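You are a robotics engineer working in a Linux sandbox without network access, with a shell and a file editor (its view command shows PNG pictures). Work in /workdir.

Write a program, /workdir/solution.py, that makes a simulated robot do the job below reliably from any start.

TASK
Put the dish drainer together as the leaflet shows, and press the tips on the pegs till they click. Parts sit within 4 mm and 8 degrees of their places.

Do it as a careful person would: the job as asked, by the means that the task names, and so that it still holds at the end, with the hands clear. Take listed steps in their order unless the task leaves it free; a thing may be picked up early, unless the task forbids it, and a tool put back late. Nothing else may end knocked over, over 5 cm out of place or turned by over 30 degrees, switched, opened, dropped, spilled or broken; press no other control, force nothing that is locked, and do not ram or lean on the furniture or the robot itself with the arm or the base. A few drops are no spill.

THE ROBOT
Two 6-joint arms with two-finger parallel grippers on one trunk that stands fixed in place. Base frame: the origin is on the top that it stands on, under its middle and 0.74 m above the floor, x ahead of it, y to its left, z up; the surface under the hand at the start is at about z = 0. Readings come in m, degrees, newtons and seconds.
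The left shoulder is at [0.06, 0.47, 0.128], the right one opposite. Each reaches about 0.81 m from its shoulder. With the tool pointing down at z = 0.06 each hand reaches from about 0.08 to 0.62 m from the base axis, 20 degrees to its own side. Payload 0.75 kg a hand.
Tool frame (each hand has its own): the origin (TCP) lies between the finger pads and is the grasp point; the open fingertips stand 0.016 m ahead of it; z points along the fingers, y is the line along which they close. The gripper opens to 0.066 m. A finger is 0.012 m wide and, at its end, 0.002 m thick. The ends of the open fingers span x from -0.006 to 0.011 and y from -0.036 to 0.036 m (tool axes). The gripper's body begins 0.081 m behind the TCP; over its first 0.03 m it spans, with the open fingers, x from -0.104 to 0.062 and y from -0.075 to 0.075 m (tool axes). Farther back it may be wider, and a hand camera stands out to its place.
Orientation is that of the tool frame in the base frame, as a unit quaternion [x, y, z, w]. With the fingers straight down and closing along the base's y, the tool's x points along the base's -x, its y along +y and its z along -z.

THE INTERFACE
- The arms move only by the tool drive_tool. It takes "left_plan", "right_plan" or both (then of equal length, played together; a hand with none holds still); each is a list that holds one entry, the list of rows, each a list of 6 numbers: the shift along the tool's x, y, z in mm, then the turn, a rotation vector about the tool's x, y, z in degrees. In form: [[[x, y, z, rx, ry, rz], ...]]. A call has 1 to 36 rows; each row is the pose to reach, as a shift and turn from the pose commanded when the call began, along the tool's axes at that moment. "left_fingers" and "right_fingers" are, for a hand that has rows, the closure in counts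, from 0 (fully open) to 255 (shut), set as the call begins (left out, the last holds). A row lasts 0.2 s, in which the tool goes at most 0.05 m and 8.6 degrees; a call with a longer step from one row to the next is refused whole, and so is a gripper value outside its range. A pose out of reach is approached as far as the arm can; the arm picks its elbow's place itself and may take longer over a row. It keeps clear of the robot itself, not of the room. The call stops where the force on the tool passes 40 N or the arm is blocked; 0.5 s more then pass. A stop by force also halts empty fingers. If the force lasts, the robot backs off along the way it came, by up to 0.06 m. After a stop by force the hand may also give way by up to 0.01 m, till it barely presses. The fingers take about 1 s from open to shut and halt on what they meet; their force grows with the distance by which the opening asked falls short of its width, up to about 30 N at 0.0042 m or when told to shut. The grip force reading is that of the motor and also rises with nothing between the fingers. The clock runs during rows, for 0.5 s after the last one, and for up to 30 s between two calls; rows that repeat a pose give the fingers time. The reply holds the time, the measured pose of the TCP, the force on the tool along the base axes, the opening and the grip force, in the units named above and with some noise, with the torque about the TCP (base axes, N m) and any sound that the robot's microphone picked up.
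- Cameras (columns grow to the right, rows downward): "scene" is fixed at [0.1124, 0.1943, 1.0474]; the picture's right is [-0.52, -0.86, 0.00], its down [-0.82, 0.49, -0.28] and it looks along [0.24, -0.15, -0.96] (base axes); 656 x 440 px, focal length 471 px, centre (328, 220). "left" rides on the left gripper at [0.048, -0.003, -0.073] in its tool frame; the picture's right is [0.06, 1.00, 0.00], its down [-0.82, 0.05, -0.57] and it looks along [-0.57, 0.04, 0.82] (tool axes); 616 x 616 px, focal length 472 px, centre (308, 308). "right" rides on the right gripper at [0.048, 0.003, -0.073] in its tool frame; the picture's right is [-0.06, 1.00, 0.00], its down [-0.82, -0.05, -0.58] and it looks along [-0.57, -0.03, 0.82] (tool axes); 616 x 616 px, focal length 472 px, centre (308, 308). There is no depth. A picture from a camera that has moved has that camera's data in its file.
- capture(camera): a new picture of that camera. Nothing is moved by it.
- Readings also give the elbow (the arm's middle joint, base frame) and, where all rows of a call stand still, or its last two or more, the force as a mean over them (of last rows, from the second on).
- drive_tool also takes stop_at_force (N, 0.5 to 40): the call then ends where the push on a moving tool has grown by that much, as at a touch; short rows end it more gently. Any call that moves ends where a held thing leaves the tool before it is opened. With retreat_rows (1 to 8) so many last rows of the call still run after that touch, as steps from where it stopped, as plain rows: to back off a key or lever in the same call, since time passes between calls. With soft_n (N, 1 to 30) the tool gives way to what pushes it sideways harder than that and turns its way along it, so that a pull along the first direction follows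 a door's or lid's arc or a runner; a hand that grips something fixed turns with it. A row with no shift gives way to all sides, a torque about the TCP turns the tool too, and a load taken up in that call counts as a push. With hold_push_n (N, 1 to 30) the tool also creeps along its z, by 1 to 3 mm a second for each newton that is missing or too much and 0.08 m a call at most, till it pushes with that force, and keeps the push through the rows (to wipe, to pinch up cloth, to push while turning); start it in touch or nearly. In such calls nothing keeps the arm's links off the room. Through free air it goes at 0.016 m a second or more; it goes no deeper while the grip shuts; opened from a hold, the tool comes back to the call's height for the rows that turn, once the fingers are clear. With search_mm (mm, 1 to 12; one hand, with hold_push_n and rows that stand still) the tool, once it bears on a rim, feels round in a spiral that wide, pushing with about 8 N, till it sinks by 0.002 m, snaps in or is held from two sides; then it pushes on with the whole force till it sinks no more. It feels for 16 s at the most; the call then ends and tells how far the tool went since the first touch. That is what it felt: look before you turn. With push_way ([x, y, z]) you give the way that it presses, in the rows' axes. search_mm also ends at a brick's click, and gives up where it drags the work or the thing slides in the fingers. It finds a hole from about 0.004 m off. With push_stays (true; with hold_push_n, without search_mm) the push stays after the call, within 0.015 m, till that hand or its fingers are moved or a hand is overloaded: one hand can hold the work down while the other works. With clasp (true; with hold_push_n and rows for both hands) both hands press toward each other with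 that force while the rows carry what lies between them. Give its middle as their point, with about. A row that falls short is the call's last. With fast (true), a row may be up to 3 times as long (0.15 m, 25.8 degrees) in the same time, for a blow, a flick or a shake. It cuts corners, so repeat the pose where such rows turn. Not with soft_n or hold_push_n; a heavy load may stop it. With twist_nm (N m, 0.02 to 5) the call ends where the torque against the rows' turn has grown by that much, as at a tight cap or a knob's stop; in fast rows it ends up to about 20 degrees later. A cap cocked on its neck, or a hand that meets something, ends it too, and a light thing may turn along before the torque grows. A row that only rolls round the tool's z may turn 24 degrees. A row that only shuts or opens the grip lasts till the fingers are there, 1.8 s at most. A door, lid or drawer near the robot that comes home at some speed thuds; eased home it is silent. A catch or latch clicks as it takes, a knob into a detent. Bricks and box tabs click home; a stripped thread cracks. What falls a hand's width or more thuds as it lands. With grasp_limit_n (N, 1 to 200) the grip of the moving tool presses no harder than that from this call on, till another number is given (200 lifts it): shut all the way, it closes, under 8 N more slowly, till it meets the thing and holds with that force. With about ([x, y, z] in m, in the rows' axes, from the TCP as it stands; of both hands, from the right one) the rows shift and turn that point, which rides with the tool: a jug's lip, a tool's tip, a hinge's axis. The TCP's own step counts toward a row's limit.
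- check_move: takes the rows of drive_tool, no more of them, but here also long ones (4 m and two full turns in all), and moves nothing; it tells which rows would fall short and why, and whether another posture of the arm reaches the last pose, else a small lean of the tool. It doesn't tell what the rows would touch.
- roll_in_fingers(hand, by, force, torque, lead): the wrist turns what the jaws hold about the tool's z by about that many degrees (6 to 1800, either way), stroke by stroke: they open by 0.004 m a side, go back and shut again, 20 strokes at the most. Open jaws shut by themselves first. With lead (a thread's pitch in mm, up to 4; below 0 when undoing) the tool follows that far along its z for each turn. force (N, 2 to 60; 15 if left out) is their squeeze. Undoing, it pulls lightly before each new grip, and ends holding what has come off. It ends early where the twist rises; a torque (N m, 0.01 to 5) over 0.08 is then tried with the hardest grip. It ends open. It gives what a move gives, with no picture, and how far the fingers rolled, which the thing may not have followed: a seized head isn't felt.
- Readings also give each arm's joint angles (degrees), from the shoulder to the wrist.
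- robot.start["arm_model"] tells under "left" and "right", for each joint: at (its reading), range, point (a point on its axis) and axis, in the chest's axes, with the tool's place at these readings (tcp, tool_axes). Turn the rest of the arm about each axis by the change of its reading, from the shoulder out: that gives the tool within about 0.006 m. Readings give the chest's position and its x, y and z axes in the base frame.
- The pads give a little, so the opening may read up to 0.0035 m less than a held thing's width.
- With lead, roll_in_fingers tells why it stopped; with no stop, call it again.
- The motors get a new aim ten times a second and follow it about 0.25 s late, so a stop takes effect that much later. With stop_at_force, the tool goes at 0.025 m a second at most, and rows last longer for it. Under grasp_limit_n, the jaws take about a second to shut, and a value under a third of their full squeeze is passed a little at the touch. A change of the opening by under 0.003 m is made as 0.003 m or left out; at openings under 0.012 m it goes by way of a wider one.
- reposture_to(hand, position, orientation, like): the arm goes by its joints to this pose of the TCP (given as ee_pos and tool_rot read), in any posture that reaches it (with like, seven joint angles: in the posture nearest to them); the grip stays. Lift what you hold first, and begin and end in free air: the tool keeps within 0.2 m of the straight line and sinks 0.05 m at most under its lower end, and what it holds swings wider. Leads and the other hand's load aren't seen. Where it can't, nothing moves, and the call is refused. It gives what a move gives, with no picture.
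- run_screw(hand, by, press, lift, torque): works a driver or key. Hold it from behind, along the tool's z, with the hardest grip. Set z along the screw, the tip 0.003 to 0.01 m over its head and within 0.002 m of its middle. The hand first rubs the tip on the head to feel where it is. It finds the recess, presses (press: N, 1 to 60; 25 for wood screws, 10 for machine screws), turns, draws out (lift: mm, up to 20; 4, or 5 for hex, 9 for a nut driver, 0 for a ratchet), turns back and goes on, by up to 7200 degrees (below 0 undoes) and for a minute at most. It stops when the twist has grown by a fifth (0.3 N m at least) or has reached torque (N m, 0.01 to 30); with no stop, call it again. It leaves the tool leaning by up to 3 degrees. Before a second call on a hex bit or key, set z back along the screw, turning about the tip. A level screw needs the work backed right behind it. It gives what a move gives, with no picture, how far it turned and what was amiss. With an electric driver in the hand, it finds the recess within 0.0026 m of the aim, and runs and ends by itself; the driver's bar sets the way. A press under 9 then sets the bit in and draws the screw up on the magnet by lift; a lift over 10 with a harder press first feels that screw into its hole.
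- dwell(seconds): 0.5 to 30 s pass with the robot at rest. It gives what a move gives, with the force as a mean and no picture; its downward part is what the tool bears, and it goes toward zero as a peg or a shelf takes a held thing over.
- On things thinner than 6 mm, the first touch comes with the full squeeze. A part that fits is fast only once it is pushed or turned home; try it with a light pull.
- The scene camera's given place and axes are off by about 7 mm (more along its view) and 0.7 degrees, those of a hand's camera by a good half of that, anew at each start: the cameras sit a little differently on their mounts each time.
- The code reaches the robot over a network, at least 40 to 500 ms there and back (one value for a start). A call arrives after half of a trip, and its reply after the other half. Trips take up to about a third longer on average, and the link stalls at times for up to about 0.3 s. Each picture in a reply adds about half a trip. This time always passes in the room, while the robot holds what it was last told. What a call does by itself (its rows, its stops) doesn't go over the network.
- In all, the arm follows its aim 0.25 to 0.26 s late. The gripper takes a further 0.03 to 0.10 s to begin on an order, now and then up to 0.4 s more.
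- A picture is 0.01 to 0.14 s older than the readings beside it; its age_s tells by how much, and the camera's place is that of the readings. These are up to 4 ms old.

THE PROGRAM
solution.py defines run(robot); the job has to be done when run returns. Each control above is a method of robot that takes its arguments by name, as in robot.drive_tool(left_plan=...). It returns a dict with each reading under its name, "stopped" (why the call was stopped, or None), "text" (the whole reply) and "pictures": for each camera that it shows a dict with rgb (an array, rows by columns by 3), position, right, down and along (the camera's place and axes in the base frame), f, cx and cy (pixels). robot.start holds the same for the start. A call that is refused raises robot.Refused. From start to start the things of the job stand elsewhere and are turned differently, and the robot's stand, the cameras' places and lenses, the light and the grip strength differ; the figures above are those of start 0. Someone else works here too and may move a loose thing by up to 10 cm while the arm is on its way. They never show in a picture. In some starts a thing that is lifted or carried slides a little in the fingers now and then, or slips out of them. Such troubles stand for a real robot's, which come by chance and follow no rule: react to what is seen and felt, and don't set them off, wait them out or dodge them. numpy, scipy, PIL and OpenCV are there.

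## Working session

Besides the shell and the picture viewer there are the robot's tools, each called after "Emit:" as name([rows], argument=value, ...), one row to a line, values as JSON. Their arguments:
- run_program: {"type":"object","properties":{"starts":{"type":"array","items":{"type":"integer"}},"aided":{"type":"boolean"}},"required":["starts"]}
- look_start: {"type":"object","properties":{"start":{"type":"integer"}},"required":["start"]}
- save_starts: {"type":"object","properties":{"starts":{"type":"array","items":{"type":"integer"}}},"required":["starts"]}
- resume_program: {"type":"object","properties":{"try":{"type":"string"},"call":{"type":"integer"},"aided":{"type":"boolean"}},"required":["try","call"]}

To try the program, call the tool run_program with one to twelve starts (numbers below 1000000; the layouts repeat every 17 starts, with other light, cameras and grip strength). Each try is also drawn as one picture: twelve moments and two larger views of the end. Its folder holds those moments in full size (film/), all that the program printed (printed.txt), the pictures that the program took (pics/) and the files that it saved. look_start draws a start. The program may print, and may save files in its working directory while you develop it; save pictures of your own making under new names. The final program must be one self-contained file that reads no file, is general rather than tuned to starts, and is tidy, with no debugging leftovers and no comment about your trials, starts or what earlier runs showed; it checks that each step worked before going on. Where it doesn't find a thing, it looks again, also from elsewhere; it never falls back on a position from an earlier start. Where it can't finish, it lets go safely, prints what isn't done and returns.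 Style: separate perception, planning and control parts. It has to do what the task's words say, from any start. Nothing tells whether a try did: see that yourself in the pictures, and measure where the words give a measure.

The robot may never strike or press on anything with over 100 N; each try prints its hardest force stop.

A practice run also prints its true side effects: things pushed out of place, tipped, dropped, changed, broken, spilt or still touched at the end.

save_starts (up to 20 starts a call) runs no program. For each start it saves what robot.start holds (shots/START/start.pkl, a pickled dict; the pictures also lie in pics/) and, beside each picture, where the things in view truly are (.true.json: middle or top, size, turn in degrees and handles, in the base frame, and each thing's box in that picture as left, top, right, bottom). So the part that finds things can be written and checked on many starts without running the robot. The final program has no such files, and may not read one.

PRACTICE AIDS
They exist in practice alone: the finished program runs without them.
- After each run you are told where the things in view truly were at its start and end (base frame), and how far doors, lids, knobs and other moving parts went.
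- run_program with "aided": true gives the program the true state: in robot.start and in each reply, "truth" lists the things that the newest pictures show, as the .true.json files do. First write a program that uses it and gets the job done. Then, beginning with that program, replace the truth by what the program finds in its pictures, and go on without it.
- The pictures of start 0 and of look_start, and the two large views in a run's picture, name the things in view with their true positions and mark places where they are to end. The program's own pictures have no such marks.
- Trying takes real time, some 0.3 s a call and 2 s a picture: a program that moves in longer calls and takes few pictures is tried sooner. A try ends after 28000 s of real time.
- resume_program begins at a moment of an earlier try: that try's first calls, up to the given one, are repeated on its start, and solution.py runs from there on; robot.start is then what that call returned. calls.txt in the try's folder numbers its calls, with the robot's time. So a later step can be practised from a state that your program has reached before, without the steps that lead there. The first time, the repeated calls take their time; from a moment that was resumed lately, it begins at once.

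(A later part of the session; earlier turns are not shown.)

```bash
cd /workdir; cat src/g_planner.py src/h_grasps.py src/i_arm.py
```

```text
# ======================================================================================
# Planning 1: room for the arm, routes through free air and places to look from.
# ======================================================================================

PALM_BALLS, FOREARM_BALLS, UPPER_ARM_BALLS = PALM.balls(), FOREARM.balls(), UPPER_ARM.balls()
JOINT_REACH = np.array([0.55, 0.55, 0.5, 0.3, 0.3, 0.11])  # metres that the hand goes for each radian, at most
FREE_AIR = 0.025


def hand_body(gap):
    y = gap / 2 / MM
    return Body(Prism((-8, -y - 10, -10), (16, y + 10, 16)), Prism((-21, -y - 29, -74), (29, y + 29, -10)))


def stride(a, b):
    return np.linalg.norm((b - a) * JOINT_REACH, axis=-1)


class Planner:
    def __init__(self, world, side):
        self.world, self.side, self.linkage = world, side, world.linkages[side]
        self.random = np.random.default_rng(SIDES.index(side))

    def obstacles(self, without=()):
        """Bodies with their poses: the room and the things that no hand holds."""
        world = self.world
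        return [(BEYOND_TABLE, np.eye(4))] + [(BODIES[kind], world.pose(name)) for name, kind in world.kinds.items()
                                             if name not in without and world.belief.parent[name] not in SIDES]

    def other_arm(self):
        world, side = self.world, other(self.side)
        load = [(BODIES[world.kinds[name]], world.pose(name)) for name in [world.load(side)] if name]
        return world.arm_bodies(side) + [(hand_body(world.gaps[side]), world.pose(side))] + load

    def load_balls(self):
        name = self.world.load(self.side)
        if name is None:
            return np.zeros((0, 4))
        body = BODIES[self.world.kinds[name]]
        return moved(self.world.belief.local[name], Prism(body.low / MM, body.high / MM).balls(0.005))

    def clearance(self, q, obstacles, gap=None, load=np.zeros((0, 4)), robot=()):
        """The least gap between this arm and anything else, for each row of joint angles.

        The robot's own parts count as nearer than they are, since it keeps its distance from itself."""
        frames = self.linkage.frames(q)
        tool = frames[-1] @ Linkage.FLANGE
        fingers = finger_balls(self.world.gaps[self.side] if gap is None else gap)
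        bulk = moved(tool, np.vstack([PALM_BALLS, fingers[::9], load]))
        balls = np.concatenate([moved(tool, np.vstack([fingers, PALM_BALLS + [0, 0, 0, 0.004], load])),
                                moved(frames[2], FOREARM_BALLS)], 1)
        least = (balls[..., 2] - balls[..., 3]).min(1)
        for body, T in obstacles:
            least = np.minimum(least, body.gaps(moved(inverse(T), balls)).min(1))
        for body, T in robot:
            least = np.minimum(least, body.gaps(moved(inverse(T), balls), 0.09).min(1) - 0.02)
        for body, T in self.world.fixed_bodies():
            least = np.minimum(least, body.gaps(moved(inverse(T), bulk), 0.08).min(1) - 0.01)
        least = np.minimum(least, UPPER_ARM.gaps(moved(np.linalg.inv(frames[1]), bulk)).min(1))
        far_from_wrist = np.linalg.norm(bulk[0, :, :3] - frames[2][0, :3, 3], axis=1) > 0.095
        folded = FOREARM.gaps(moved(np.linalg.inv(frames[2]), bulk[:, far_from_wrist])).min(1)
        return np.minimum(least, np.where(folded < 0.008, folded - 0.008, 1.0))

    def route(self, goal, heed_other=True):
        """Corners of a way by the joints from where the arm is to the goal, or None."""
        start = self.world.belief.joints(self.side)
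        obstacles, load, robot = self.obstacles(), self.load_balls(), self.other_arm() if heed_other else ()
        ends = self.clearance(np.array([start, goal]), obstacles, None, load, robot)
        if ends[1] < -0.008:
            return None

        def is_free(corners):
            legs = [np.linspace(a, b, int(stride(a, b) / 0.014) + 2) for a, b in zip(corners, corners[1:])]
            q = np.vstack(legs)
            gone = np.r_[0, np.cumsum(stride(q[:-1], q[1:]))]
            needed = np.minimum(FREE_AIR, np.minimum(ends[0] + 0.15 * gone, ends[1] + 0.15 * (gone[-1] - gone))) - 0.002
            return all((self.clearance(q[k::4], obstacles, None, load, robot) > needed[k::4]).all()
                       for k in range(min(4, len(q))))

        def lifted(q, degrees):
            return np.clip(q - np.radians([0, degrees, 0, 0, 0, 0]), *self.linkage.limits.T)

        def higher(q, height):
            p = self.linkage.solve(raised(self.linkage.tool(q), height))
            return p if self.linkage.room(p) > 0 and np.abs(p - q).max() < 1 else lifted(q, np.degrees(height / 0.55))
        heights = (0, 0.04, 0.09, 0.16)
        ways = [[start] + [higher(start, a)] * (a > 0) + [higher(goal, b)] * (b > 0) + [goal]
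                for a in heights for b in heights]
        ways.sort(key=lambda way: sum(map(stride, way, way[1:])))
        for _ in range(60):
            a, b = higher(start, self.random.uniform(0, 0.12)), higher(goal, self.random.uniform(0, 0.12))
            detour = a + (b - a) * self.random.uniform(0, 1, 6) + self.random.normal([0, -0.35, 0.2, 0, 0, 0], 0.3)
            if self.linkage.room(detour) > 0:
                ways.append([start, a, detour, b, goal])
        return next((way[1:] for way in ways if is_free(way)), None)

    def view_postures(self, target, distances, elevations, count=2500):
        """Joint angles from which the camera has a point in the clear upper part of its picture."""
        azimuth, roll = self.random.uniform(-np.pi, np.pi, (2, count))
        elevation = np.radians(self.random.uniform(*elevations, count))
        aim = about(2, azimuth) @ about(1, np.pi / 2 + elevation) @ about(2, roll)
        aim[:, :3, 3] = target - aim[:, :3, 2] * self.random.uniform(*distances, (count, 1))
        pitch = -9 if self.world.gaps[self.side] > 0.05 else -21
        tool = aim @ spin('x', pitch) @ inverse(self.world.belief.local[f'{self.side} camera'])
        q = self.linkage.solve(tool)
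        return q[self.linkage.room(q) > np.radians(6)]

    def free_postures(self, q, most, heed_other=True):
        """Of many postures, the nearest ones that stand in free air."""
        q = q[np.argsort(stride(self.world.belief.joints(self.side), q))]
        obstacles, robot, free = self.obstacles(), self.other_arm() if heed_other else (), []
        for k in range(0, len(q), 80):
            batch = q[k:k + 80]
            free.extend(batch[self.clearance(batch, obstacles, None, self.load_balls(), robot) > FREE_AIR + 0.005])
            if len(free) >= most:
                break
        return free[:most]

    def views_of(self, name, doubt, distances=(0.17, 0.3), elevations=(25, 75), heed_other=True):
        """Postures for measuring a thing whose pose has this covariance, the most telling first."""
        world, side = self.world, self.side
        shape, T = SHAPES[world.kinds[name]], world.pose(name)
        f, centre, size = world.lenses[side]
        lens = Lens(f, centre, np.zeros(size, np.uint8), UP)
        world.block_fingers(lens, side)
        q = self.view_postures(apply(T, shape.middle), distances, elevations)
        q = self.free_postures(q, 60, heed_other)
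        here, covers, rated = world.belief.joints(side), world.covers(side, name), []
        for posture in q[:8] + q[8::5]:
            back = inverse(self.linkage.tool(posture) @ world.belief.local[f'{side} camera'])
            lens.up = back[:3, 2]
            edges = Edges(lens, shape, back @ T, [(cover, back @ place) for cover, place in covers], 120)
            if len(edges) >= 8:
                J = edges.linear(back @ T)[2]
                left = np.linalg.inv(np.linalg.inv(doubt) + J.T @ (J * edges.length[:, None]) / EDGE_RUN)
                error = np.sqrt(np.diag(left) @ np.r_[1, 1, 0.3, np.full(3, 0.04 ** 2)])
                rated.append((np.log(error) + 0.5 * stride(here, posture), posture))
        return [posture for _, posture in sorted(rated, key=lambda item: item[0])]


# ======================================================================================
# Planning 2: how to hold a part so that it can be taken where it is and put where it belongs.
# ======================================================================================

FINGERS_DOWN = pose(rotation=np.diag([-1.0, 1.0, -1.0]))
BACK_OFF = 0.05   # the hand comes in along its fingers from this far
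HOVER = 0.016     # a part is carried in and out this far over the rim that it has to clear


class Grasp:
    """A tool pose in a part's frame: the pads meet at the point (mm), depth ahead of the TCP."""

    def __init__(self, point, width, yaw=0.0, pitch=0.0, roll=0.0, depth=8.0, cost=0.0):
        self.point, self.width = np.array(point) * MM, width * MM
        self.tool = (pose(self.point) @ spin('z', yaw) @ FINGERS_DOWN @ spin('x', roll) @ spin('y', pitch)
                     @ pose((-PAD_X, 0, -depth * MM)))
        self.cost = cost + (pitch / 40) ** 2 + (roll / 35) ** 2
        self.wide, self.ajar = min(FULL_GAP, self.width + 18 * MM), self.width + 8 * MM


def hoop_grasps(height):
    leans = np.arange(-50, 51, 12.5)
    return [Grasp((0, 0, height - 3), 6, 90, pitch, roll, 7) for pitch in leans for roll in leans]


PITCHES = np.arange(-70, 71, 10)
GRASPS = {
    'tall hoop': hoop_grasps(108), 'low hoop': hoop_grasps(71),
    'peg': [Grasp((0, 0, 92), 15, 0, pitch, depth=9) for pitch in PITCHES],
    'tip': [Grasp((0, 0, 13), 20, 0, pitch, depth=10) for pitch in PITCHES],
    'cup': [Grasp((0, 0, 74), 52, 90, pitch) for pitch in PITCHES]
           + [Grasp((0, 38.5, 80), 3, yaw, pitch, cost=1.5) for pitch in PITCHES for yaw in (0, 180)],
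    'divider': [Grasp((0, 0, 101), 4, 0, pitch) for pitch in PITCHES]
               + [Grasp((0, 0, 97), 44.5, 90, pitch, depth=10, cost=1.5) for pitch in PITCHES],
}
SYMMETRIES = {kind: about(2, np.radians(np.arange(0, 360, 15 if kind in ('peg', 'tip') else 180))) for kind in GRASPS}


class Seat:
    """A place for a part: its pose on a parent (None: the table) and how deep it goes in."""

    def __init__(self, parent, local, depth_mm):
        self.parent, self.local, self.depth = parent, local, depth_mm * MM


class Transfer:
    """One hand's way to take a part and seat it. taken, placed: the part's turn in itself at each end."""

    def __init__(self, cost, side, name, grasp, taken, placed):
        self.cost, self.side, self.name, self.grasp, self.taken, self.placed = cost, side, name, grasp, taken, placed


class Stance:
    """Rates the tool poses at one end of a transfer, for each grasp and each turn of the part in itself."""

    def __init__(self, planner, name, T, rise, taking):
        kind = planner.world.kinds[name]
        self.planner, self.grasps, self.turns, self.taking = planner, GRASPS[kind], SYMMETRIES[kind], taking
        self.obstacles, self.part = planner.obstacles(without=[name]), [(BODIES[kind], T)]
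        tools = T @ self.turns[None] @ np.array([grasp.tool for grasp in self.grasps])[:, None]
        stops = [tools] + [raised(tools, h) for h in np.linspace(0, rise, 4)[1:]]
        if taking:
            stops += [tools @ pose((0, 0, -back)) for back in np.linspace(0, BACK_OFF, 4)[1:]]
        self.q = planner.linkage.solve(np.stack(stops, 2))
        room = np.degrees(planner.linkage.room(self.q).min(2))
        smooth = np.abs(self.q - self.q[:, :, :1]).max((2, 3)) < 0.9
        twist = 0.1 * self.q[:, :, 0, 3] ** 2 + 0.03 * self.q[:, :, 0, 5] ** 2
        self.bound = np.where((room > 2) & smooth, (np.maximum(22 - room, 0) / 12) ** 2 + twist, np.inf)

    def best(self, g):
        """The least cost of a grasp here, and the turn that gives it."""
        order = np.argsort(self.bound[g])[:12]
        order = order[np.isfinite(self.bound[g, order])]
        if not len(order):
            return np.inf, None
        q, gap = self.q[g, order], self.grasps[g].wide if self.taking else self.grasps[g].ajar
        gaps = self.planner.clearance(q.reshape(-1, 6), self.obstacles, gap).reshape(len(order), -1).min(1)
        fits = self.planner.clearance(q[:, 0], self.part, gap) > 0
        cost = self.bound[g, order] + (np.maximum(0.012 - gaps, 0) / 0.006) ** 2
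        cost = np.where(fits & (gaps > 0.001), cost, np.inf)
        return cost.min(), self.turns[order[cost.argmin()]]


def plan_transfer(planner, name, start, depth, seat, limit=np.inf):
    """The best transfer of a part that stands at start, depth deep in something; None if none beats the limit."""
    source = Stance(planner, name, start, depth + HOVER, True)
    target = Stance(planner, name, planner.world.pose(seat.parent) @ seat.local, seat.depth + HOVER, False)
    own = np.array([grasp.cost for grasp in source.grasps])
    bounds, best = own + source.bound.min(1) + target.bound.min(1), None
    for g in np.argsort(bounds):
        if bounds[g] >= limit:
            break
        cost, placed = target.best(g)
        if own[g] + cost + source.bound[g].min() < limit:
            more, taken = source.best(g)
            if own[g] + cost + more < limit:
                limit = own[g] + cost + more
                best = Transfer(limit, planner.side, name, source.grasps[g], taken, placed)
    return best


# ======================================================================================
# Control 1: one arm. Postures are true joint angles; the offsets and friction are made up for here.
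# ======================================================================================

FRICTION = np.radians([0.26, 0.68, 0.32, 0.2, 0.18, 0.3])  # how far each joint trails its command


class Arm:
    def __init__(self, robot, world, side):
        self.robot, self.world, self.side = robot, world, side
        self.linkage, self.planner = world.linkages[side], Planner(world, side)
        self.way = np.zeros(6)
        self.aim = world.belief.angles[side].copy()
        self.reply = robot.start

    @property
    def joints(self):
        return self.world.belief.joints(self.side)

    @property
    def tool(self):
        return self.world.pose(self.side)

    def send(self, aims, **options):
        """One call that takes the command through these joint angles. True unless it was cut short."""
        back = inverse(self.linkage.tool(self.aim))
        steps = np.array([step_of(back @ self.linkage.tool(aim)) for aim in aims])
        rows = np.c_[steps[:, :3] / MM, np.degrees(steps[:, 3:])].round(3).tolist()
        self.reply = self.robot.drive_tool(**{f'{self.side}_plan': [rows]}, **options)
        self.world.read(self.reply)
        self.aim = aims[-1]
        if self.reply['stopped'] or 'out of reach' in self.reply['text']:
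            self.way = np.zeros(6)
            self.rest()
            return False
        return True

    def rest(self):
        """In free air the command lies just the friction's lag ahead of the readings."""
        self.aim = self.world.belief.angles[self.side] + FRICTION * self.way

    def follow(self, path, hold=0, free=True, **options):
        """Goes through postures, one for each row."""
        aims, last = [], self.joints if free else self.aim - FRICTION * self.way + self.world.belief.offsets[self.side]
        for q in path:
            self.way = np.where(np.abs(q - last) > 1e-4, np.sign(q - last), self.way)
            aims.append(q - self.world.belief.offsets[self.side] + FRICTION * self.way)
            last = q
        aims += aims[-1:] * hold
        for k in range(0, len(aims), 24):
            if not self.send(aims[k:k + 24], **options):
                return False
        if free:
            self.rest()
        return True

    def leg(self, a, b, pace):
        """Rows from one posture to another by the joints, easing in and out."""
        T = self.linkage.tool(np.linspace(a, b, 21))
        length = np.linalg.norm(np.diff(T[:, :3, 3], axis=0), axis=1).max() * 20
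        angle = np.linalg.norm(turn_vector(T[1:, :3, :3] @ T[:-1, :3, :3].transpose(0, 2, 1)), axis=1).max() * 20
        cruise = max(length / 0.032, angle / np.radians(6.3)) / pace
        count = int(np.ceil(cruise)) + (2 if cruise > 2 else 0)
        speed = np.minimum(1, np.minimum(np.arange(count) + 1, count - np.arange(count)) / 2)
        return list(a + (b - a) * (np.cumsum(speed) / max(speed.sum(), 1e-9))[:, None])

    def travel(self, corners, hold=1):
        corners = [self.joints, *corners]
        pace = 0.8 if self.world.load(self.side) else 1.0
        return self.follow([q for a, b in zip(corners, corners[1:]) for q in self.leg(a, b, pace)] or corners[-1:], hold)

    def line(self, start, goal, step):
        """Postures along the straight line between two poses of the tool."""
        change = step_of(inverse(start) @ goal)
        count = int(np.ceil(max(np.linalg.norm(change[:3]) / step, np.linalg.norm(change[3:]) / np.radians(3), 1e-6)))
        return self.linkage.solve(np.array([start @ motion(change * (k + 1) / count) for k in range(count)]))

    def slide(self, goal, step=0.01, hold=1, **options):
        return self.follow(self.line(self.tool, goal, step), hold, **options)

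    def settle(self, goal, point, tolerance, tries=8):
        """Corrects until a point that rides with the tool is where the goal pose has it. Returns the miss."""
        for attempt in range(tries + 1):
            miss = apply(goal, point) - apply(self.tool, point)
            twist = turn_vector(goal[:3, :3] @ self.tool[:3, :3].T)
            if attempt == tries or (np.linalg.norm(miss * [1, 1, 0.5]) < tolerance and np.linalg.norm(twist) < 0.014):
                return np.linalg.norm(miss[:2])
            change = self.linkage.solve(goal) - self.joints
            change[np.abs(change) * JOINT_REACH < 0.35 * tolerance] = 0
            self.follow([self.joints + change], hold=1)

    def set_gap(self, gap, **options):
        counts = int(np.clip(round(255 * (1 - gap / FULL_GAP)), 0, 255))
        return self.send([self.aim] * 2, **{f'{self.side}_fingers': counts}, **options)

    def look(self):
        return self.world.develop(self.side, self.robot.capture(camera=self.side)['pictures'][self.side])
```

```bash
cd /workdir; cat src/j_job.py dev/harness.py dev/e3.py dev/e4.py dev/see.py dev/lib.py dev/u.py dev/s1.py
```

```text
# ======================================================================================
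# Control 2: the two arms together: looking, taking and seating.
# ======================================================================================

PARKED = np.radians([0, -100, 85, 0, 90, 0])


class Failed(Exception):
    """A step didn't work out; the message says what was seen or felt."""


class Hands:
    def __init__(self, robot, world):
        self.robot, self.world, self.belief = robot, world, world.belief
        self.arms = {side: Arm(robot, world, side) for side in SIDES}

    def go(self, side, postures, may_shift_other=True):
        """Moves to the first of the postures that has a free way; the other arm makes room if it must."""
        arm = self.arms[side]
        for goal in postures[:4]:
            corners = arm.planner.route(goal)
            if corners is None and may_shift_other and arm.planner.route(goal, heed_other=False) is not None:
                self.park(other(side))
                corners = arm.planner.route(goal)
            if corners is not None and arm.travel(corners):
                return True
        return False

    def park(self, side):
        outward = np.radians([25, 0, 0, 0, 0, 0]) * (1 if side == 'left' else -1)
        return self.go(side, [PARKED, PARKED + outward], may_shift_other=False)

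    def calibrate(self, side, views=6):
        """Looks at the base from unlike postures, which shows the joints' offsets and the camera's mount."""
        arm, done = self.arms[side], []
        for _ in range(views):
            q = arm.planner.view_postures(self.world.pose('base')[:3, 3], (0.25, 0.36), (40, 85))
            q = np.array(arm.planner.free_postures(q, 200))
            novelty = np.min([np.linalg.norm((q - p) * [1, 1, 1, 1, 1, 0.6], axis=1) for p in done] + [np.full(len(q), 1.3)], 0)
            self.go(side, q[np.argsort(stride(arm.joints, q) - 2 * novelty)])
            done.append(arm.joints)
            self.world.see(arm.look(), 'base')

    def look_for(self, side, name):
        """One picture; measures what the thing sits in, then the thing."""
        shot, chain = self.arms[side].look(), [name]
        while self.belief.parent[chain[0]] in self.world.kinds:
            chain.insert(0, self.belief.parent[chain[0]])
        return [self.world.see(shot, thing) for thing in chain][-1]

    def take(self, plan, depth):
        arm, name, grasp, world = self.arms[plan.side], plan.name, plan.grasp, self.world

        def goal():
            return world.pose(name) @ plan.taken @ grasp.tool
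        if not self.go(plan.side, [arm.linkage.solve(goal() @ pose((0, 0, -BACK_OFF)))]):
            raise Failed('no free way to it')
        arm.set_gap(grasp.wide)
        if not self.look_for(plan.side, name):
            raise Failed('it is not where it was')
        arm.slide(goal() @ pose((0, 0, -0.025)), 0.012)
        arm.settle(goal() @ pose((0, 0, -0.025)), np.zeros(3), 0.002)
        arm.slide(goal(), 0.008)
        show('at', arm, goal())
        arm.settle(goal(), np.zeros(3), 0.0015)
        show('settled', arm, goal())
        arm.set_gap(0)
        show('closed', arm, goal())
        self.belief.attach(name, plan.side)
        self.belief.loosen(name, spread(1, 2, apply(plan.taken, grasp.point)))
        arm.slide(raised(arm.tool, depth + HOVER), 0.008)
        show('lifted', arm, raised(goal(), 0))
        self.look_for(plan.side, name)

    def put(self, plan, seat):
        arm, name, world = self.arms[plan.side], plan.name, self.world
        watcher = self.arms[other(plan.side)]
        self.belief.local[name] = self.belief.local[name]
        turn_in_itself = plan.placed @ inverse(plan.taken)

        def goal(height):
            return raised(world.pose(seat.parent) @ seat.local, height) @ turn_in_itself @ inverse(self.belief.local[name])

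        def foot():
            return self.belief.local[name][:3, 3]

        def measure(side):
            shot = self.arms[side].look()
            for thing in dict.fromkeys(['base', seat.parent, name]):
                world.see(shot, thing)
            log('  rel sd', np.sqrt(np.diag(self.belief.expect(seat.parent, name)[1]))[:3] * 1000)
        if not self.go(plan.side, [arm.linkage.solve(goal(seat.depth + HOVER))]):
            raise Failed('no free way to its place')
        arm.settle(goal(seat.depth + 0.012), foot(), 0.003)
        measure(plan.side)
        for _ in range(2):
            views = watcher.planner.views_of(name, self.belief.expect(seat.parent, name)[1], elevations=(20, 55))
            if self.go(watcher.side, views, may_shift_other=False):
                measure(watcher.side)
        arm.slide(goal(seat.depth + 0.004), 0.004)
        for k in range(4):
            show('fine', arm, goal(seat.depth + 0.004), foot()); arm.settle(goal(seat.depth + 0.004), foot(), 0.0004, 1)
        arm.settle(goal(seat.depth + 0.004), foot(), 0.0008)
        show('fine', arm, goal(seat.depth + 0.004), foot())
        hs = [seat.depth + 0.004, seat.depth - 0.005, 0, -0.004]
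        if world.kinds[name] == 'tip':
            hs = [seat.depth + 0.004, seat.depth - 0.005] + list(np.arange(0, -0.05, -0.005))
        for a, b in zip(hs, hs[1:]):
            ok = arm.follow(arm.line(goal(a), goal(b), 0.004), 1, free=False)
            show('down %.0f' % (b * 1000), arm, goal(0), foot())
            if world.kinds[name] == 'tip':
                log('      d', np.degrees(arm.aim - self.belief.angles[arm.side]), arm.reply[arm.side + '_ft_torque'])
                watcher.look()
            if not ok or 'click' in arm.reply['text']:
                break
        watcher.look()
        if ok:
            arm.follow(arm.line(goal(b), goal(0.0), 0.004), 1, free=False)
        arm.set_gap(plan.grasp.ajar)
        show('open', arm, goal(0), foot())
        world.add(name, world.kinds[name], seat.parent, seat.local @ turn_in_itself, spread((1, 1, 3), (2, 2, 1 if world.kinds[name] not in ('peg', 'tip') else .01)))
        arm.rest()
        arm.slide(raised(arm.tool, 0.045))
        self.look_for(watcher.side, name)
        log('final', name, step_of(inverse(seat.local @ turn_in_itself) @ self.belief.local[name]) * [1000, 1000, 1000, 57, 57, 57])
        arm.set_gap(FULL_GAP)


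# ---------------------------------------------------------------- dev harness
import pickle, time, sys
np.set_printoptions(precision=2, suppress=True, linewidth=200)
LOGF = open('log.txt', 'w')
def log(*a):
    print(*a, file=LOGF, flush=True)
class Counted:
    def __init__(s, robot, n=0): s.robot, s.n, s.start, s.Refused, s.npic, s.truth, s.t = robot, n, robot.start, robot.Refused, 0, robot.start.get('truth'), 0
    def __getattr__(s, k):
        if k.startswith('__'): raise AttributeError(k)
        f = getattr(s.robot, k)
        def g(**kw):
            s.n += 1; r = f(**kw)
            if r.get('truth'): s.truth = r['truth']
            s.t = r.get('t', s.t)
            extra = [l for l in r['text'].split('\n') if l and not l.startswith(('left_', 'right_', 'chest', 't:', 'left joints', 'right joints'))]
            if k != 'capture' and (extra or r.get('stopped')): log('   call', s.n, k, r.get('stopped'), extra)
            return r
        return g
SEEN = []
_locate = locate
def locate(shot, shape, expected, covariance, covers=(), **k):
    m = _locate(shot, shape, expected, covariance, covers, **k)
    names = {id(v): n for n, v in SHAPES.items()}
    d = step_of(inverse(expected) @ m.M)
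    if m.seen > 0: log('     pic', shot.number, shot.camera, names[id(shape)], 'score %.2f seen %.0f strain %.1f' % (m.score, m.seen, m.strain), d[:3] * 1000, np.degrees(d[3:]))
    SEEN.append((shot.number, names[id(shape)], expected, covariance, m.M, m.score, [(names.get(id(c)), T) for c, T in covers if id(c) in names]))
    return m
_develop = World.develop
NPIC = [0]
def develop(self, camera, picture):
    shot = _develop(self, camera, picture); NPIC[0] += 1; shot.number = NPIC[0]
    cv2.imwrite('s%03d.png' % shot.number, shot.rgb[..., ::-1])
    pickle.dump(({k: v for k, v in picture.items() if k != 'rgb'}, camera, np.packbits(shot.blocked), self), open('s%03d.pkl' % shot.number, 'wb')) if False else None
    META.append((shot.number, {k: v for k, v in picture.items() if k != 'rgb'}, camera, cv2.imencode('.png', shot.blocked)[1], self.pose('picture')))
    return shot
META = []
World.develop = develop
def flush():
    pickle.dump((META, SEEN), open('seen.pkl', 'wb'))
KIND = {'drainer base': 'base', 'tall plate hoop': 'tall hoop', 'low plate hoop': 'low hoop', 'glass peg': 'peg', 'cutlery cup': 'cup', 'cup divider': 'divider', 'peg tip': 'tip', 'peg holder': 'peg holder', 'hoop holder': 'hoop holder', 'drainer leaflet': 'leaflet'}
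def things(truth):
    if isinstance(truth, dict): truth = truth.get('things', truth)
    return truth
def seed(world, robot):
    n = 0
    for t in things(robot.start['truth']):
        k = KIND.get(t['name']); T = upright(*t['centre'][:2], t['yaw'])
        if k in ('base', 'hoop holder', 'peg holder', 'cup', 'leaflet'): world.add(k, k, None, T, flat_spread(3, 1.5))
        if k == 'tip': world.add('tip %d' % n, k, None, T, flat_spread(3, 0)); n += 1
    for i, (k, x) in enumerate(HOLDER_HOOPS): world.add('hoop %d' % i, k, 'hoop holder', pose((x * MM, 0, HOLDER_Z * MM)), spread(.4, (.3, 1.2, .3)))
    for i, x in enumerate(HOLDER_PEGS): world.add('peg %d' % i, 'peg', 'peg holder', pose((x * MM, 0, HOLDER_Z * MM)), spread(.4, (1, 1, .01)))
    world.add('divider', 'divider', 'peg holder', pose((HOLDER_DIVIDER * MM, 0, HOLDER_Z * MM)), spread((1.5,.5,.5), (1.5, .5, .5)))
def show(tag, arm, goal, point=(0, 0, 0)):
    log(' ', tag, 't', arm.reply['t'], 'miss', (apply(arm.tool, point) - apply(goal, point)) * 1000, np.degrees(turn_vector(arm.tool[:3, :3] @ goal[:3, :3].T)), 'F', arm.reply[arm.side + '_force'], 'gap', arm.reply[arm.side + '_finger_gap'], arm.reply[arm.side + '_grip_force'])
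MOVES = []
_follow = Arm.follow
def follow(self, path, hold=0, free=True, **o):
    q0, w0 = self.joints, self.way.copy()
    ok = _follow(self, path, hold, free, **o)
    MOVES.append((self.side, free, len(path), q0, np.array(path[-1]), self.joints, w0, self.way.copy()))
    return ok
Arm.follow = follow
def flush():
    pickle.dump((META, SEEN), open('seen.pkl', 'wb')); pickle.dump(MOVES, open('moves.pkl', 'wb'))
def run(robot):
    robot = Counted(robot); w = World(robot); seed(w, robot); H = Hands(robot, w); done = set()
    def do(kind, seat):
        def plan(names):
            best = None
            for name in names:
                for a in H.arms.values():
                    best = plan_transfer(a.planner, name, w.pose(name), .024 if w.belief.parent[name] else 0, seat, best.cost if best else np.inf) or best
            return best
        p = plan([n for n, k in w.kinds.items() if k == kind and n not in done]); done.add(p.name)
        log('=====', p.name, p.side, 'lean %.0f cost %.1f' % (180 - lean_of(p.grasp.tool), p.cost), 'call', robot.n)
        try:
            H.go(p.side, H.arms[p.side].planner.views_of(p.name, spread(5, 3), heed_other=False))
            w.belief.loosen(w.belief.parent[p.name] or p.name, flat_spread(4, 0 if kind == 'tip' else 2))
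            H.look_for(p.side, p.name)
            H.take(p, .024 if w.belief.parent[p.name] else 0); H.put(p, seat)
        except Failed as e: log('FAILED', e); print('FAILED', p.name, e); H.arms[p.side].set_gap(.066)
        return p.name
    try:
        H.park('left'); H.calibrate('right'); H.park('right'); H.calibrate('left')
        for x, k in zip(HOOP_SOCKETS, ['tall hoop'] * 2 + ['low hoop'] * 2): do(k, Seat('base', pose((x * MM, 0, .014)), 20))
        do('cup', Seat('base', pose((*np.array(CUP_FRAME) * MM, .014)), 14)); do('divider', Seat('cup', pose((0, 0, .003)), 86))
        socks = sorted(PEG_SOCKETS, key=lambda c: -np.linalg.norm(apply(w.pose('base'), np.r_[c, 0] * MM) - w.linkages['right'].shoulder))
        pegs = [do('peg', Seat('base', pose((*np.array(c) * MM, .014)), 20)) for c in socks]
        for p in pegs: do('tip', Seat(p, pose((0, 0, .108)), 10))
    finally:
        flush()
def run(robot):
    robot = Counted(robot); w = World(robot); s = 'right'; L = w.linkages[s]
    T = pose((.42, -.1, .238)) @ FINGERS_DOWN
    robot.reposture_to(hand=s, position=T[:3, 3].tolist(), orientation=Rotation.from_matrix(T[:3, :3]).as_quat().tolist())
    def go(tag, rows, **o):
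        r = robot.drive_tool(right_plan=[[list(map(float, x)) for x in rows]], **o)
        log(tag, r['t'], np.array(r['right_joint angles'])[[0, 1, 3, 4, 5, 6]], np.array(r['right_ee_pos']) * 1000, r['right_tool_rot'])
    Z = np.zeros(6)
    for k in range(6): go('still1', [Z])
    for k in range(6): go('still5', [Z] * 5)
    for k in range(3):
        r = robot.dwell(seconds=1); log('dwell', np.array(r['right_joint angles'])[[0, 1, 3, 4, 5, 6]])
    for k in range(30): go('z.1', [[0, 0, .1, 0, 0, 0]] * 3)
    for k in range(30): go('-z.1', [[0, 0, -.1, 0, 0, 0]] * 3)
    for k in range(8): go('back', [[0, 0, 5, 0, 0, 0]] * 2 + [Z] * 3)
    for k in range(20): go('rz.1', [[0, 0, 0, 0, 0, .1]] * 3)
    for k in range(20): go('xy.2', [[.2, .2, 0, 0, 0, 0]] * 3)
# see.py RUN pics... [-k scale] [-c kind] [-n] : overlays of fitted poses -> v/a.png
import sys
from lib import *
def runpath(r): return sorted(glob.glob(f'/workdir/runs/{r}*'))[0]
def getshot(run,meta):
    n,p,cam,blk,T=meta
    S=Shot(dict(p,rgb=cv2.imread(f'{run}/s{n:03d}.png')[...,::-1].copy())); S.blocked=cv2.imdecode(blk,0); S.camera=cam; S.number=n; S.T=T
    return S
if __name__=='__main__':
    a=sys.argv[1:]; opt={}
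    for f in ('-k','-c','-cols','-w'):
        if f in a: i=a.index(f); opt[f]=a[i+1]; del a[i:i+2]
    plain='-n' in a; a=[x for x in a if x!='-n']
    run=runpath(a[0]); META,SEEN=pickle.load(open(run+'/seen.pkl','rb')); M={m[0]:m for m in META}; ims=[]
    for n in map(int,a[1:]):
        S=getshot(run,M[n]); its={}
        for s in SEEN:
            if s[0]==n: its[(s[1],tuple(s[2][:3,3].round(2)))]=s
        its=list(its.values()); k=float(opt.get('-k',1))
        c=[s for s in its if s[1]==opt.get('-c')]
        if c:
            uv=S.project(apply(c[-1][4],SHAPES[c[-1][1]].vertices)); mid=(uv.min(0)+uv.max(0))/2; h=max(40,(uv.max(0)-uv.min(0)).max()*.65); W=int(opt.get('-w',400)); k=W/(2*h)
        im=overlay(S,[] if plain else [(SHAPES[s[1]],s[4]) for s in its],k,.7) if k>=1 else cv2.resize(overlay(S,[] if plain else [(SHAPES[s[1]],s[4]) for s in its],1,.7),None,fx=k,fy=k,interpolation=cv2.INTER_AREA)
        if c: im=cv2.warpAffine(im,np.array([[1,0,W/2-mid[0]*k],[0,1,W/2-mid[1]*k]]).round(),(W,W))
        cv2.putText(im,str(n),(3,14),0,.5,(255,255,0),1); ims.append(im)
    save(grid(ims,int(opt.get('-cols',3))))
import glob,os
os.environ.setdefault('OMP_NUM_THREADS','1')
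from u import *
for _f in sorted(glob.glob('/workdir/src/*.py')): exec(compile(open(_f).read(),_f,'exec'))
def overlay(shot,items,k=1,gam=.7,covers=()):
    im=cv2.resize((255*(shot.rgb/255.)**gam).astype('u1'),None,fx=k,fy=k,interpolation=cv2.INTER_CUBIC)
    for j,(shape,M) in enumerate(items):
        e=Edges(shot,shape,M,[it for i,it in enumerate(items) if i!=j]+list(covers),1200)
        for u,v in (shot.project(apply(M,e.points))+.5)*k-.5: cv2.circle(im,(int(round(u)),int(round(v))),0 if k<2 else 1,[(255,0,0),(0,160,255),(255,0,255),(255,255,0)][j%4],-1)
    return im
def readT(r,s): return pose(r[s+'_ee_pos'],Rot.from_quat(r[s+'_tool_rot']).as_matrix())
KIND = {'drainer base': 'base', 'tall plate hoop': 'tall hoop', 'low plate hoop': 'low hoop', 'glass peg': 'peg', 'cutlery cup': 'cup', 'cup divider': 'divider', 'peg tip': 'tip', 'peg holder': 'peg holder', 'hoop holder': 'hoop holder', 'drainer leaflet': 'leaflet'}
def truth(s):
    out=[]
    for cam in ('scene','left','right'):
        for t in json.load(open(f'/workdir/shots/{s}/pics/000_{cam}.true.json'))['things']:
            if not any(o['name']==t['name'] and o['centre']==t['centre'] for o in out): out.append(t)
    return out
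class Fake:
    def __init__(s,n): s.start=pickle.load(open(f'/workdir/shots/{n}/start.pkl','rb'))
def trueworld(s):
    world=World(Fake(s)); n=0
    for t in truth(s):
        k = KIND.get(t['name']); T = upright(*t['centre'][:2], t['yaw'])
        if k in ('base', 'hoop holder', 'peg holder', 'cup', 'leaflet'): world.add(k, k, None, T, flat_spread(3, 1.5))
        if k == 'tip': world.add('tip %d' % n, k, None, T, flat_spread(3, 0)); n += 1
    if 'hoop holder' in world.kinds:
      for i, (k, x) in enumerate(HOLDER_HOOPS): world.add('hoop %d' % i, k, 'hoop holder', pose((x * MM, 0, HOLDER_Z * MM)), spread(.4, (.3, 1.2, .3)))
    if 'peg holder' in world.kinds:
      for i, x in enumerate(HOLDER_PEGS): world.add('peg %d' % i, 'peg', 'peg holder', pose((x * MM, 0, HOLDER_Z * MM)), spread(.4, (1, 1, .01)))
      world.add('divider', 'divider', 'peg holder', pose((HOLDER_DIVIDER * MM, 0, HOLDER_Z * MM)), spread((1.5,.5,.5), (1.5, .5, .5)))
    return world
import numpy as np, cv2, json, glob, pickle
from scipy.spatial.transform import Rotation as Rot
np.set_printoptions(precision=4, suppress=True, linewidth=200)
def load(path):
    d=json.load(open(path[:-4]+'.json'))
    d={k:(np.array(v) if isinstance(v,list) else v) for k,v in d.items()}
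    d['rgb']=cv2.imread(path)[...,::-1].copy()
    return d
def camT(p):
    T=np.eye(4); T[:3,:3]=Rot.from_matrix(np.c_[p['right'],p['down'],p['along']]).as_matrix(); T[:3,3]=p['position']; return T
def flat(x,y,yaw,z=0):
    T=np.eye(4); T[:3,:3]=Rot.from_euler('z',yaw,degrees=True).as_matrix(); T[:3,3]=x,y,z; return T
def proj(p,M,P):
    Q=P@M[:3,:3].T+M[:3,3]
    return np.stack([p['cx']+p['f']*Q[...,0]/Q[...,2],p['cy']+p['f']*Q[...,1]/Q[...,2]],-1)
def rectify(p,M,z,xr,yr,res):
    X,Y=np.meshgrid(np.arange(xr[0],xr[1],res),np.arange(yr[1],yr[0],-res))
    uv=proj(p,M,np.stack([X,Y,X*0+z],-1)).astype('f4')
    return cv2.remap(p['rgb'],uv[...,0],uv[...,1],cv2.INTER_CUBIC)
def save(im,name='a'):
    cv2.imwrite(f'/workdir/v/{name}.png',im[...,::-1] if im.ndim==3 else im)
def grid(ims,cols):
    h=max(i.shape[0] for i in ims); w=max(i.shape[1] for i in ims)
    W=np.zeros((h*((len(ims)+cols-1)//cols),w*min(cols,len(ims)),3),'u1')
    for k,i in enumerate(ims):
        if i.ndim==2: i=np.dstack([i]*3)
        W[k//cols*h:k//cols*h+i.shape[0],k%cols*w:k%cols*w+i.shape[1]]=i
    return W
from lib import *
import sys,time
cams=sys.argv[1].split(',')
for s in map(int,sys.argv[2:]):
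    T=trueworld(s); st=Fake(s).start
    for cam in cams:
        w=World(Fake(s)); shot=w.develop(cam,st['pictures'][cam]); back=inverse(w.pose('picture')); line=[]; t0=time.time()
        for kind in ['base','leaflet','hoop holder','peg holder','cup','tip']:
            span={'tip':0,'hoop holder':180,'cup':180}.get(kind,360); out=[]; nf=0; first=None
            for mt,P in sightings(w,shot,STANDING[kind]):
                Q=inverse(back)@mt.M
                tr=[T.pose(n) for n,k in T.kinds.items() if k==kind]
                ok=any(np.linalg.norm((Q-x)[:2,3])<(.035 if cam=='scene' else .06) and (kind=='tip' or abs((yaw_of(Q)-yaw_of(x)+span/2)%span-span/2)<10) for x in tr)
                if ok and first is None: first=Q
                if (ok and (kind=='tip' or first is Q)) or (not ok and nf<1 and mt.share>.3): out.append('%s%d/%d'%('*' if ok else '',100*mt.score,100*mt.share)); nf+=not ok
            if first is not None and kind!='tip':
                w.add(kind,kind,None,first,flat_spread(1,1))
                for n in T.children(kind): w.add(n,T.kinds[n],kind,T.belief.local[n],spread(1,1))
            line.append((kind[0]+' '+' '.join(out)).ljust(16))
        print('%2d'%s,cam[0],'%.0f'%(time.time()-t0),'|'.join(line))
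```

View /workdir/start0/pics/000_scene.png

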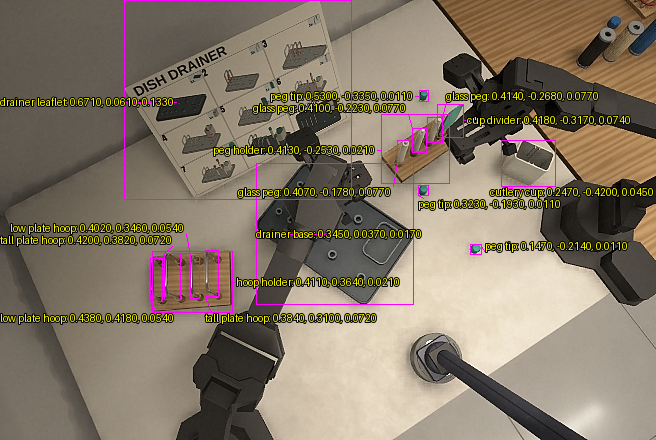

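```bash
cd /workdir; ls runs; ls runs/009*/ | grep -v '^s[0-9]' ; grep -n '=====' runs/009*/log.txt; awk '/===== tip/{n++} n==1' runs/009*/log.txt | cut -c1-170 | head -70
```

```text
002_start0
003_start0
004_start0
005_start0
006_start0
006_start4
006_start7
007_start4
008_start0
009_start0
010_start0
011_start0
012_start0
calls.txt
film
film.png
log.txt
moves.pkl
pics
printed.txt
seen.pkl
solution.py
13:===== hoop 3 left lean 12 cost 0.1 call 32
44:===== hoop 1 left lean 12 cost 0.1 call 71
75:===== hoop 2 left lean 12 cost 0.1 call 112
106:===== hoop 0 left lean 0 cost 0.0 call 153
137:===== cup right lean 0 cost 0.0 call 197
166:===== divider right lean 0 cost 0.1 call 234
201:===== peg 2 right lean 20 cost 0.3 call 279
232:===== peg 1 right lean 10 cost 0.1 call 320
263:===== peg 0 right lean 0 cost 0.0 call 362
294:===== tip 2 right lean 20 cost 2.4 call 401
347:===== tip 1 right lean 10 cost 2.0 call 463
400:===== tip 0 right lean 0 cost 1.7 call 510
===== tip 2 right lean 20 cost 2.4 call 401
     pic 85 right tip score 0.58 seen 283 strain 0.8 [-1.46  1.05 -0.62] [ 0.   -0.01  0.  ]
     pic 86 right tip score 0.51 seen 380 strain 1.8 [-0.66  0.12 -0.77] [ 0.02  0.01 -0.01]
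  at t 606.4 miss [-0.36  0.31 -0.14] [0.09 0.36 0.52] F [-9.0, -2.9, 0.9] gap 0.038 0.0
  settled t 606.4 miss [-0.36  0.31 -0.14] [0.09 0.36 0.52] F [-9.0, -2.9, 0.9] gap 0.038 0.0
  closed t 607.8 miss [0.35 0.72 0.36] [0.07 0.47 0.53] F [-9.3, -3.0, -0.3] gap 0.0166 30.1
  lifted t 608.9 miss [0.35 0.73 0.35] [0.08 0.47 0.52] F [-1.2, -0.1, -5.2] gap 0.0166 30.1
     pic 87 right tip score 0.51 seen 238 strain 12.3 [ 0.1  -3.78 -1.86] [-1.85 -0.24 -0.  ]
     pic 88 right base score 0.65 seen 1977 strain 0.2 [0.16 0.17 0.  ] [ 0.02 -0.02 -0.  ]
     pic 88 right peg score 0.44 seen 498 strain 2.3 [-0.11  0.2   0.86] [-0.73 -0.66 -0.  ]
     pic 88 right tip score 0.58 seen 285 strain 0.8 [-0.24  0.03  0.21] [-0.18  0.33 -0.14]
  rel sd [0.17 0.31 0.35]
     pic 89 left base score 0.47 seen 3791 strain 3.4 [-0.7  -0.48  0.19] [0.01 0.07 0.01]
     pic 89 left peg score 0.61 seen 341 strain 0.1 [-0.02 -0.02  0.04] [0.01 0.01 0.  ]
     pic 89 left tip score 0.06 seen 146 strain 0.0 [-0.02 -0.02 -0.01] [ 0.   -0.02 -0.01]
  rel sd [0.16 0.29 0.34]
     pic 90 left base score 0.47 seen 3293 strain 1.3 [-0.45  0.01  0.3 ] [0.03 0.01 0.06]
     pic 90 left peg score 0.60 seen 377 strain 0.5 [-0.1   0.03  0.06] [0.07 0.03 0.  ]
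     pic 90 left tip score 0.04 seen 161 strain 0.0 [0.01 0.01 0.02] [-0.01 -0.01 -0.01]
  rel sd [0.16 0.28 0.33]
  fine t 630.0 miss [ 0.88 -1.78 -0.65] [-0.03  0.27 -0.04] F [-7.8, -16.4, -4.0] gap 0.0187 29.8
  fine t 631.0 miss [-1.   -0.06  0.24] [-0.    0.02 -0.07] F [-6.2, -15.3, -3.9] gap 0.0187 29.9
  fine t 631.9 miss [1.17 0.42 0.16] [ 0.22 -0.11 -0.08] F [-6.7, -16.2, -5.4] gap 0.0187 30.0
  fine t 632.9 miss [-0.72  0.92  0.66] [-0.08  0.08  0.2 ] F [-6.5, -15.2, -5.7] gap 0.0187 30.1
  fine t 641.5 miss [ 2.89  0.59 -1.33] [ 0.41 -0.09 -0.43] F [5.2, 11.9, 1.2] gap 0.0187 29.7
  down 5 t 642.9 miss [-1.47  0.65  7.12] [-0.15 -0.23  0.11] F [7.3, 16.4, 5.0] gap 0.0187 29.8
      d [-0.01 -0.75  0.86  0.12 -0.69 -0.46] [-0.09, 0.11, -0.06]
  down 0 t 644.2 miss [-0.73  1.73  5.74] [ 0.31 -0.49  0.05] F [5.2, 11.1, 2.2] gap 0.0187 29.6
      d [-0.01 -0.56  1.11  0.19 -0.6  -0.53] [0.05, 0.08, -0.07]
  down -5 t 645.5 miss [-0.25  2.72  5.56] [ 0.81 -0.86  0.17] F [7.1, 14.3, 6.7] gap 0.0187 29.8
      d [-0.05 -0.23  1.32  0.3  -0.53 -0.44] [0.0, 0.13, -0.07]
  down -10 t 646.8 miss [0.32 5.27 5.62] [ 1.68 -1.12  0.13] F [2.9, 6.6, 10.8] gap 0.0187 30.3
      d [-0.06  1.37  1.64  0.2  -0.2  -0.5 ] [-0.06, 0.01, -0.05]
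  down -15 t 648.1 miss [1.31 6.97 5.18] [ 2.45 -1.47  0.24] F [4.0, 10.0, 14.2] gap 0.0187 29.4
      d [-0.03  1.74  1.66  0.16  0.26 -0.35] [-0.01, 0.03, -0.05]
  down -20 t 649.4 miss [2.   8.27 5.11] [ 2.96 -1.81  0.11] F [4.0, 9.8, 16.8] gap 0.0187 29.6
      d [-0.07  2.02  1.98  0.32  0.28 -0.55] [-0.01, 0.08, -0.12]
  down -25 t 650.6 miss [2.31 8.98 5.05] [ 3.52 -2.01  0.06] F [4.4, 9.3, 19.1] gap 0.0187 29.7
      d [-0.06  2.47  1.98  0.29  0.41 -0.59] [-0.04, 0.04, -0.05]
  down -30 t 652.0 miss [ 3.16 10.86  4.92] [ 4.22 -2.25  0.12] F [2.5, 4.0, 18.6] gap 0.0187 30.2
      d [-0.03  2.73  2.25  0.19  0.61 -0.49] [0.08, -0.01, -0.09]
  down -35 t 653.3 miss [ 2.82 10.95 -0.8 ] [ 3.99 -2.13  0.2 ] F [4.3, 8.7, 21.0] gap 0.0187 29.9
      d [-0.05  2.58  2.46  0.16  0.3  -0.43] [-0.16, 0.07, -0.1]
  down -40 t 654.6 miss [ 3.03 12.1  -1.86] [ 4.37 -2.31  0.25] F [3.9, 9.3, 22.9] gap 0.0187 29.8
      d [-0.07  2.8   2.7   0.15  0.25 -0.41] [-0.22, 0.05, -0.05]
  down -45 t 655.9 miss [ 3.54 13.46 -3.12] [ 4.77 -2.47  0.2 ] F [3.9, 8.1, 24.6] gap 0.0187 29.4
      d [-0.08  2.97  3.    0.16  0.22 -0.47] [-0.2, 0.12, -0.06]
   call 459 drive_tool None ['heard: snap']
  open t 660.9 miss [-3.87  1.69  2.14] [ 0.2  -0.18  0.33] F [2.1, 6.0, 1.9] gap 0.0277 0.0
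     pic 103 left base score 0.47 seen 3205 strain 1.2 [-0.37 -0.25  0.13] [0.01 0.02 0.04]
     pic 103 left peg score 0.15 seen 222 strain 0.2 [ 0.04 -0.11 -0.01] [-0.04 -0.02  0.  ]
     pic 103 left tip score 0.34 seen 180 strain 23.1 [ 4.42  0.84 -0.38] [-0.62  3.62 -0.  ]
final tip 2 [ 4.32  0.82 -0.38 -0.59  3.56  0.  ]
```

```bash
cd /workdir/dev; timeout 550 python s1.py left,right 0 1 2 3 4 5 6 7 8
```

```text
 0 l 6 b 14/100        |l *54/32 37/38  |h 23/61         |p 16/96         |c 23/87         |t 39/100        
 0 r 6 b 12/81         |l 30/49 *47/28  |h 21/61         |p *47/82 37/83  |c 27/71         |t *79/100 *78/100 *78/100 *63/100 17/100
 1 l 6 b 17/66         |l *46/58 43/58  |h 20/77         |p 23/78         |c 26/100        |t *64/98 45/76  
 1 r 6 b 9/64          |l 32/46         |h 30/59         |p 15/81         |c 18/100        |t *80/100 24/100
 2 l 6 b 16/87         |l *51/53 52/48  |h 14/95         |p 49/37         |c 32/100        |t 20/100        
 2 r 7 b 10/90         |l 20/49         |h 20/93         |p *43/79 34/73  |c 15/62         |t *78/74 36/45  
 3 l 6 b 20/59         |l 50/32 *45/35  |h 21/60         |p 14/90         |c 29/89         |t 41/100        
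 3 r 6 b 10/98         |l 22/36         |h 22/98         |p *37/89 26/97  |c 39/70         |t *77/100 *72/89 10/83
 4 l 6 b 10/85         |l *39/39 41/34  |h 12/82         |p 26/68         |c 39/43         |t 21/87         
 4 r 6 b 9/95          |l 15/49         |h 7/73          |p 12/87         |c 16/99 *7/85   |t 19/69         
 5 l 6 b 20/93         |l *35/44 34/35  |h 19/63         |p 24/50         |c 27/57         |t 41/100        
 5 r 6 b 7/67          |l 16/54         |h 22/50         |p *32/90 17/91  |c 13/59         |t 9/70          
 6 l 6 b 20/95         |l 38/34 *47/27  |h 11/72         |p 8/95          |c 21/100        |t 42/100        
 6 r 6 b 12/74         |l 29/37 *36/27  |h 21/76         |p *37/80 29/87  |c 19/58         |t *34/100 28/100 *24/100
 7 l 6 b 17/67         |l *46/62 35/61  |h 24/57         |p 27/55         |c 24/99         |t 40/100        
 7 r 6 b 9/71          |l 29/40         |h 19/97         |p *41/94 31/97  |c 16/70         |t *80/100 9/100 
 8 l 6 b *53/53 17/71  |l *35/36 36/34  |h 11/69         |p 19/65         |c 22/100        |t 10/70         
 8 r 6 b 13/55         |l 20/74         |h 26/69         |p *47/54 37/66  |c 36/81         |t 20/100        
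```

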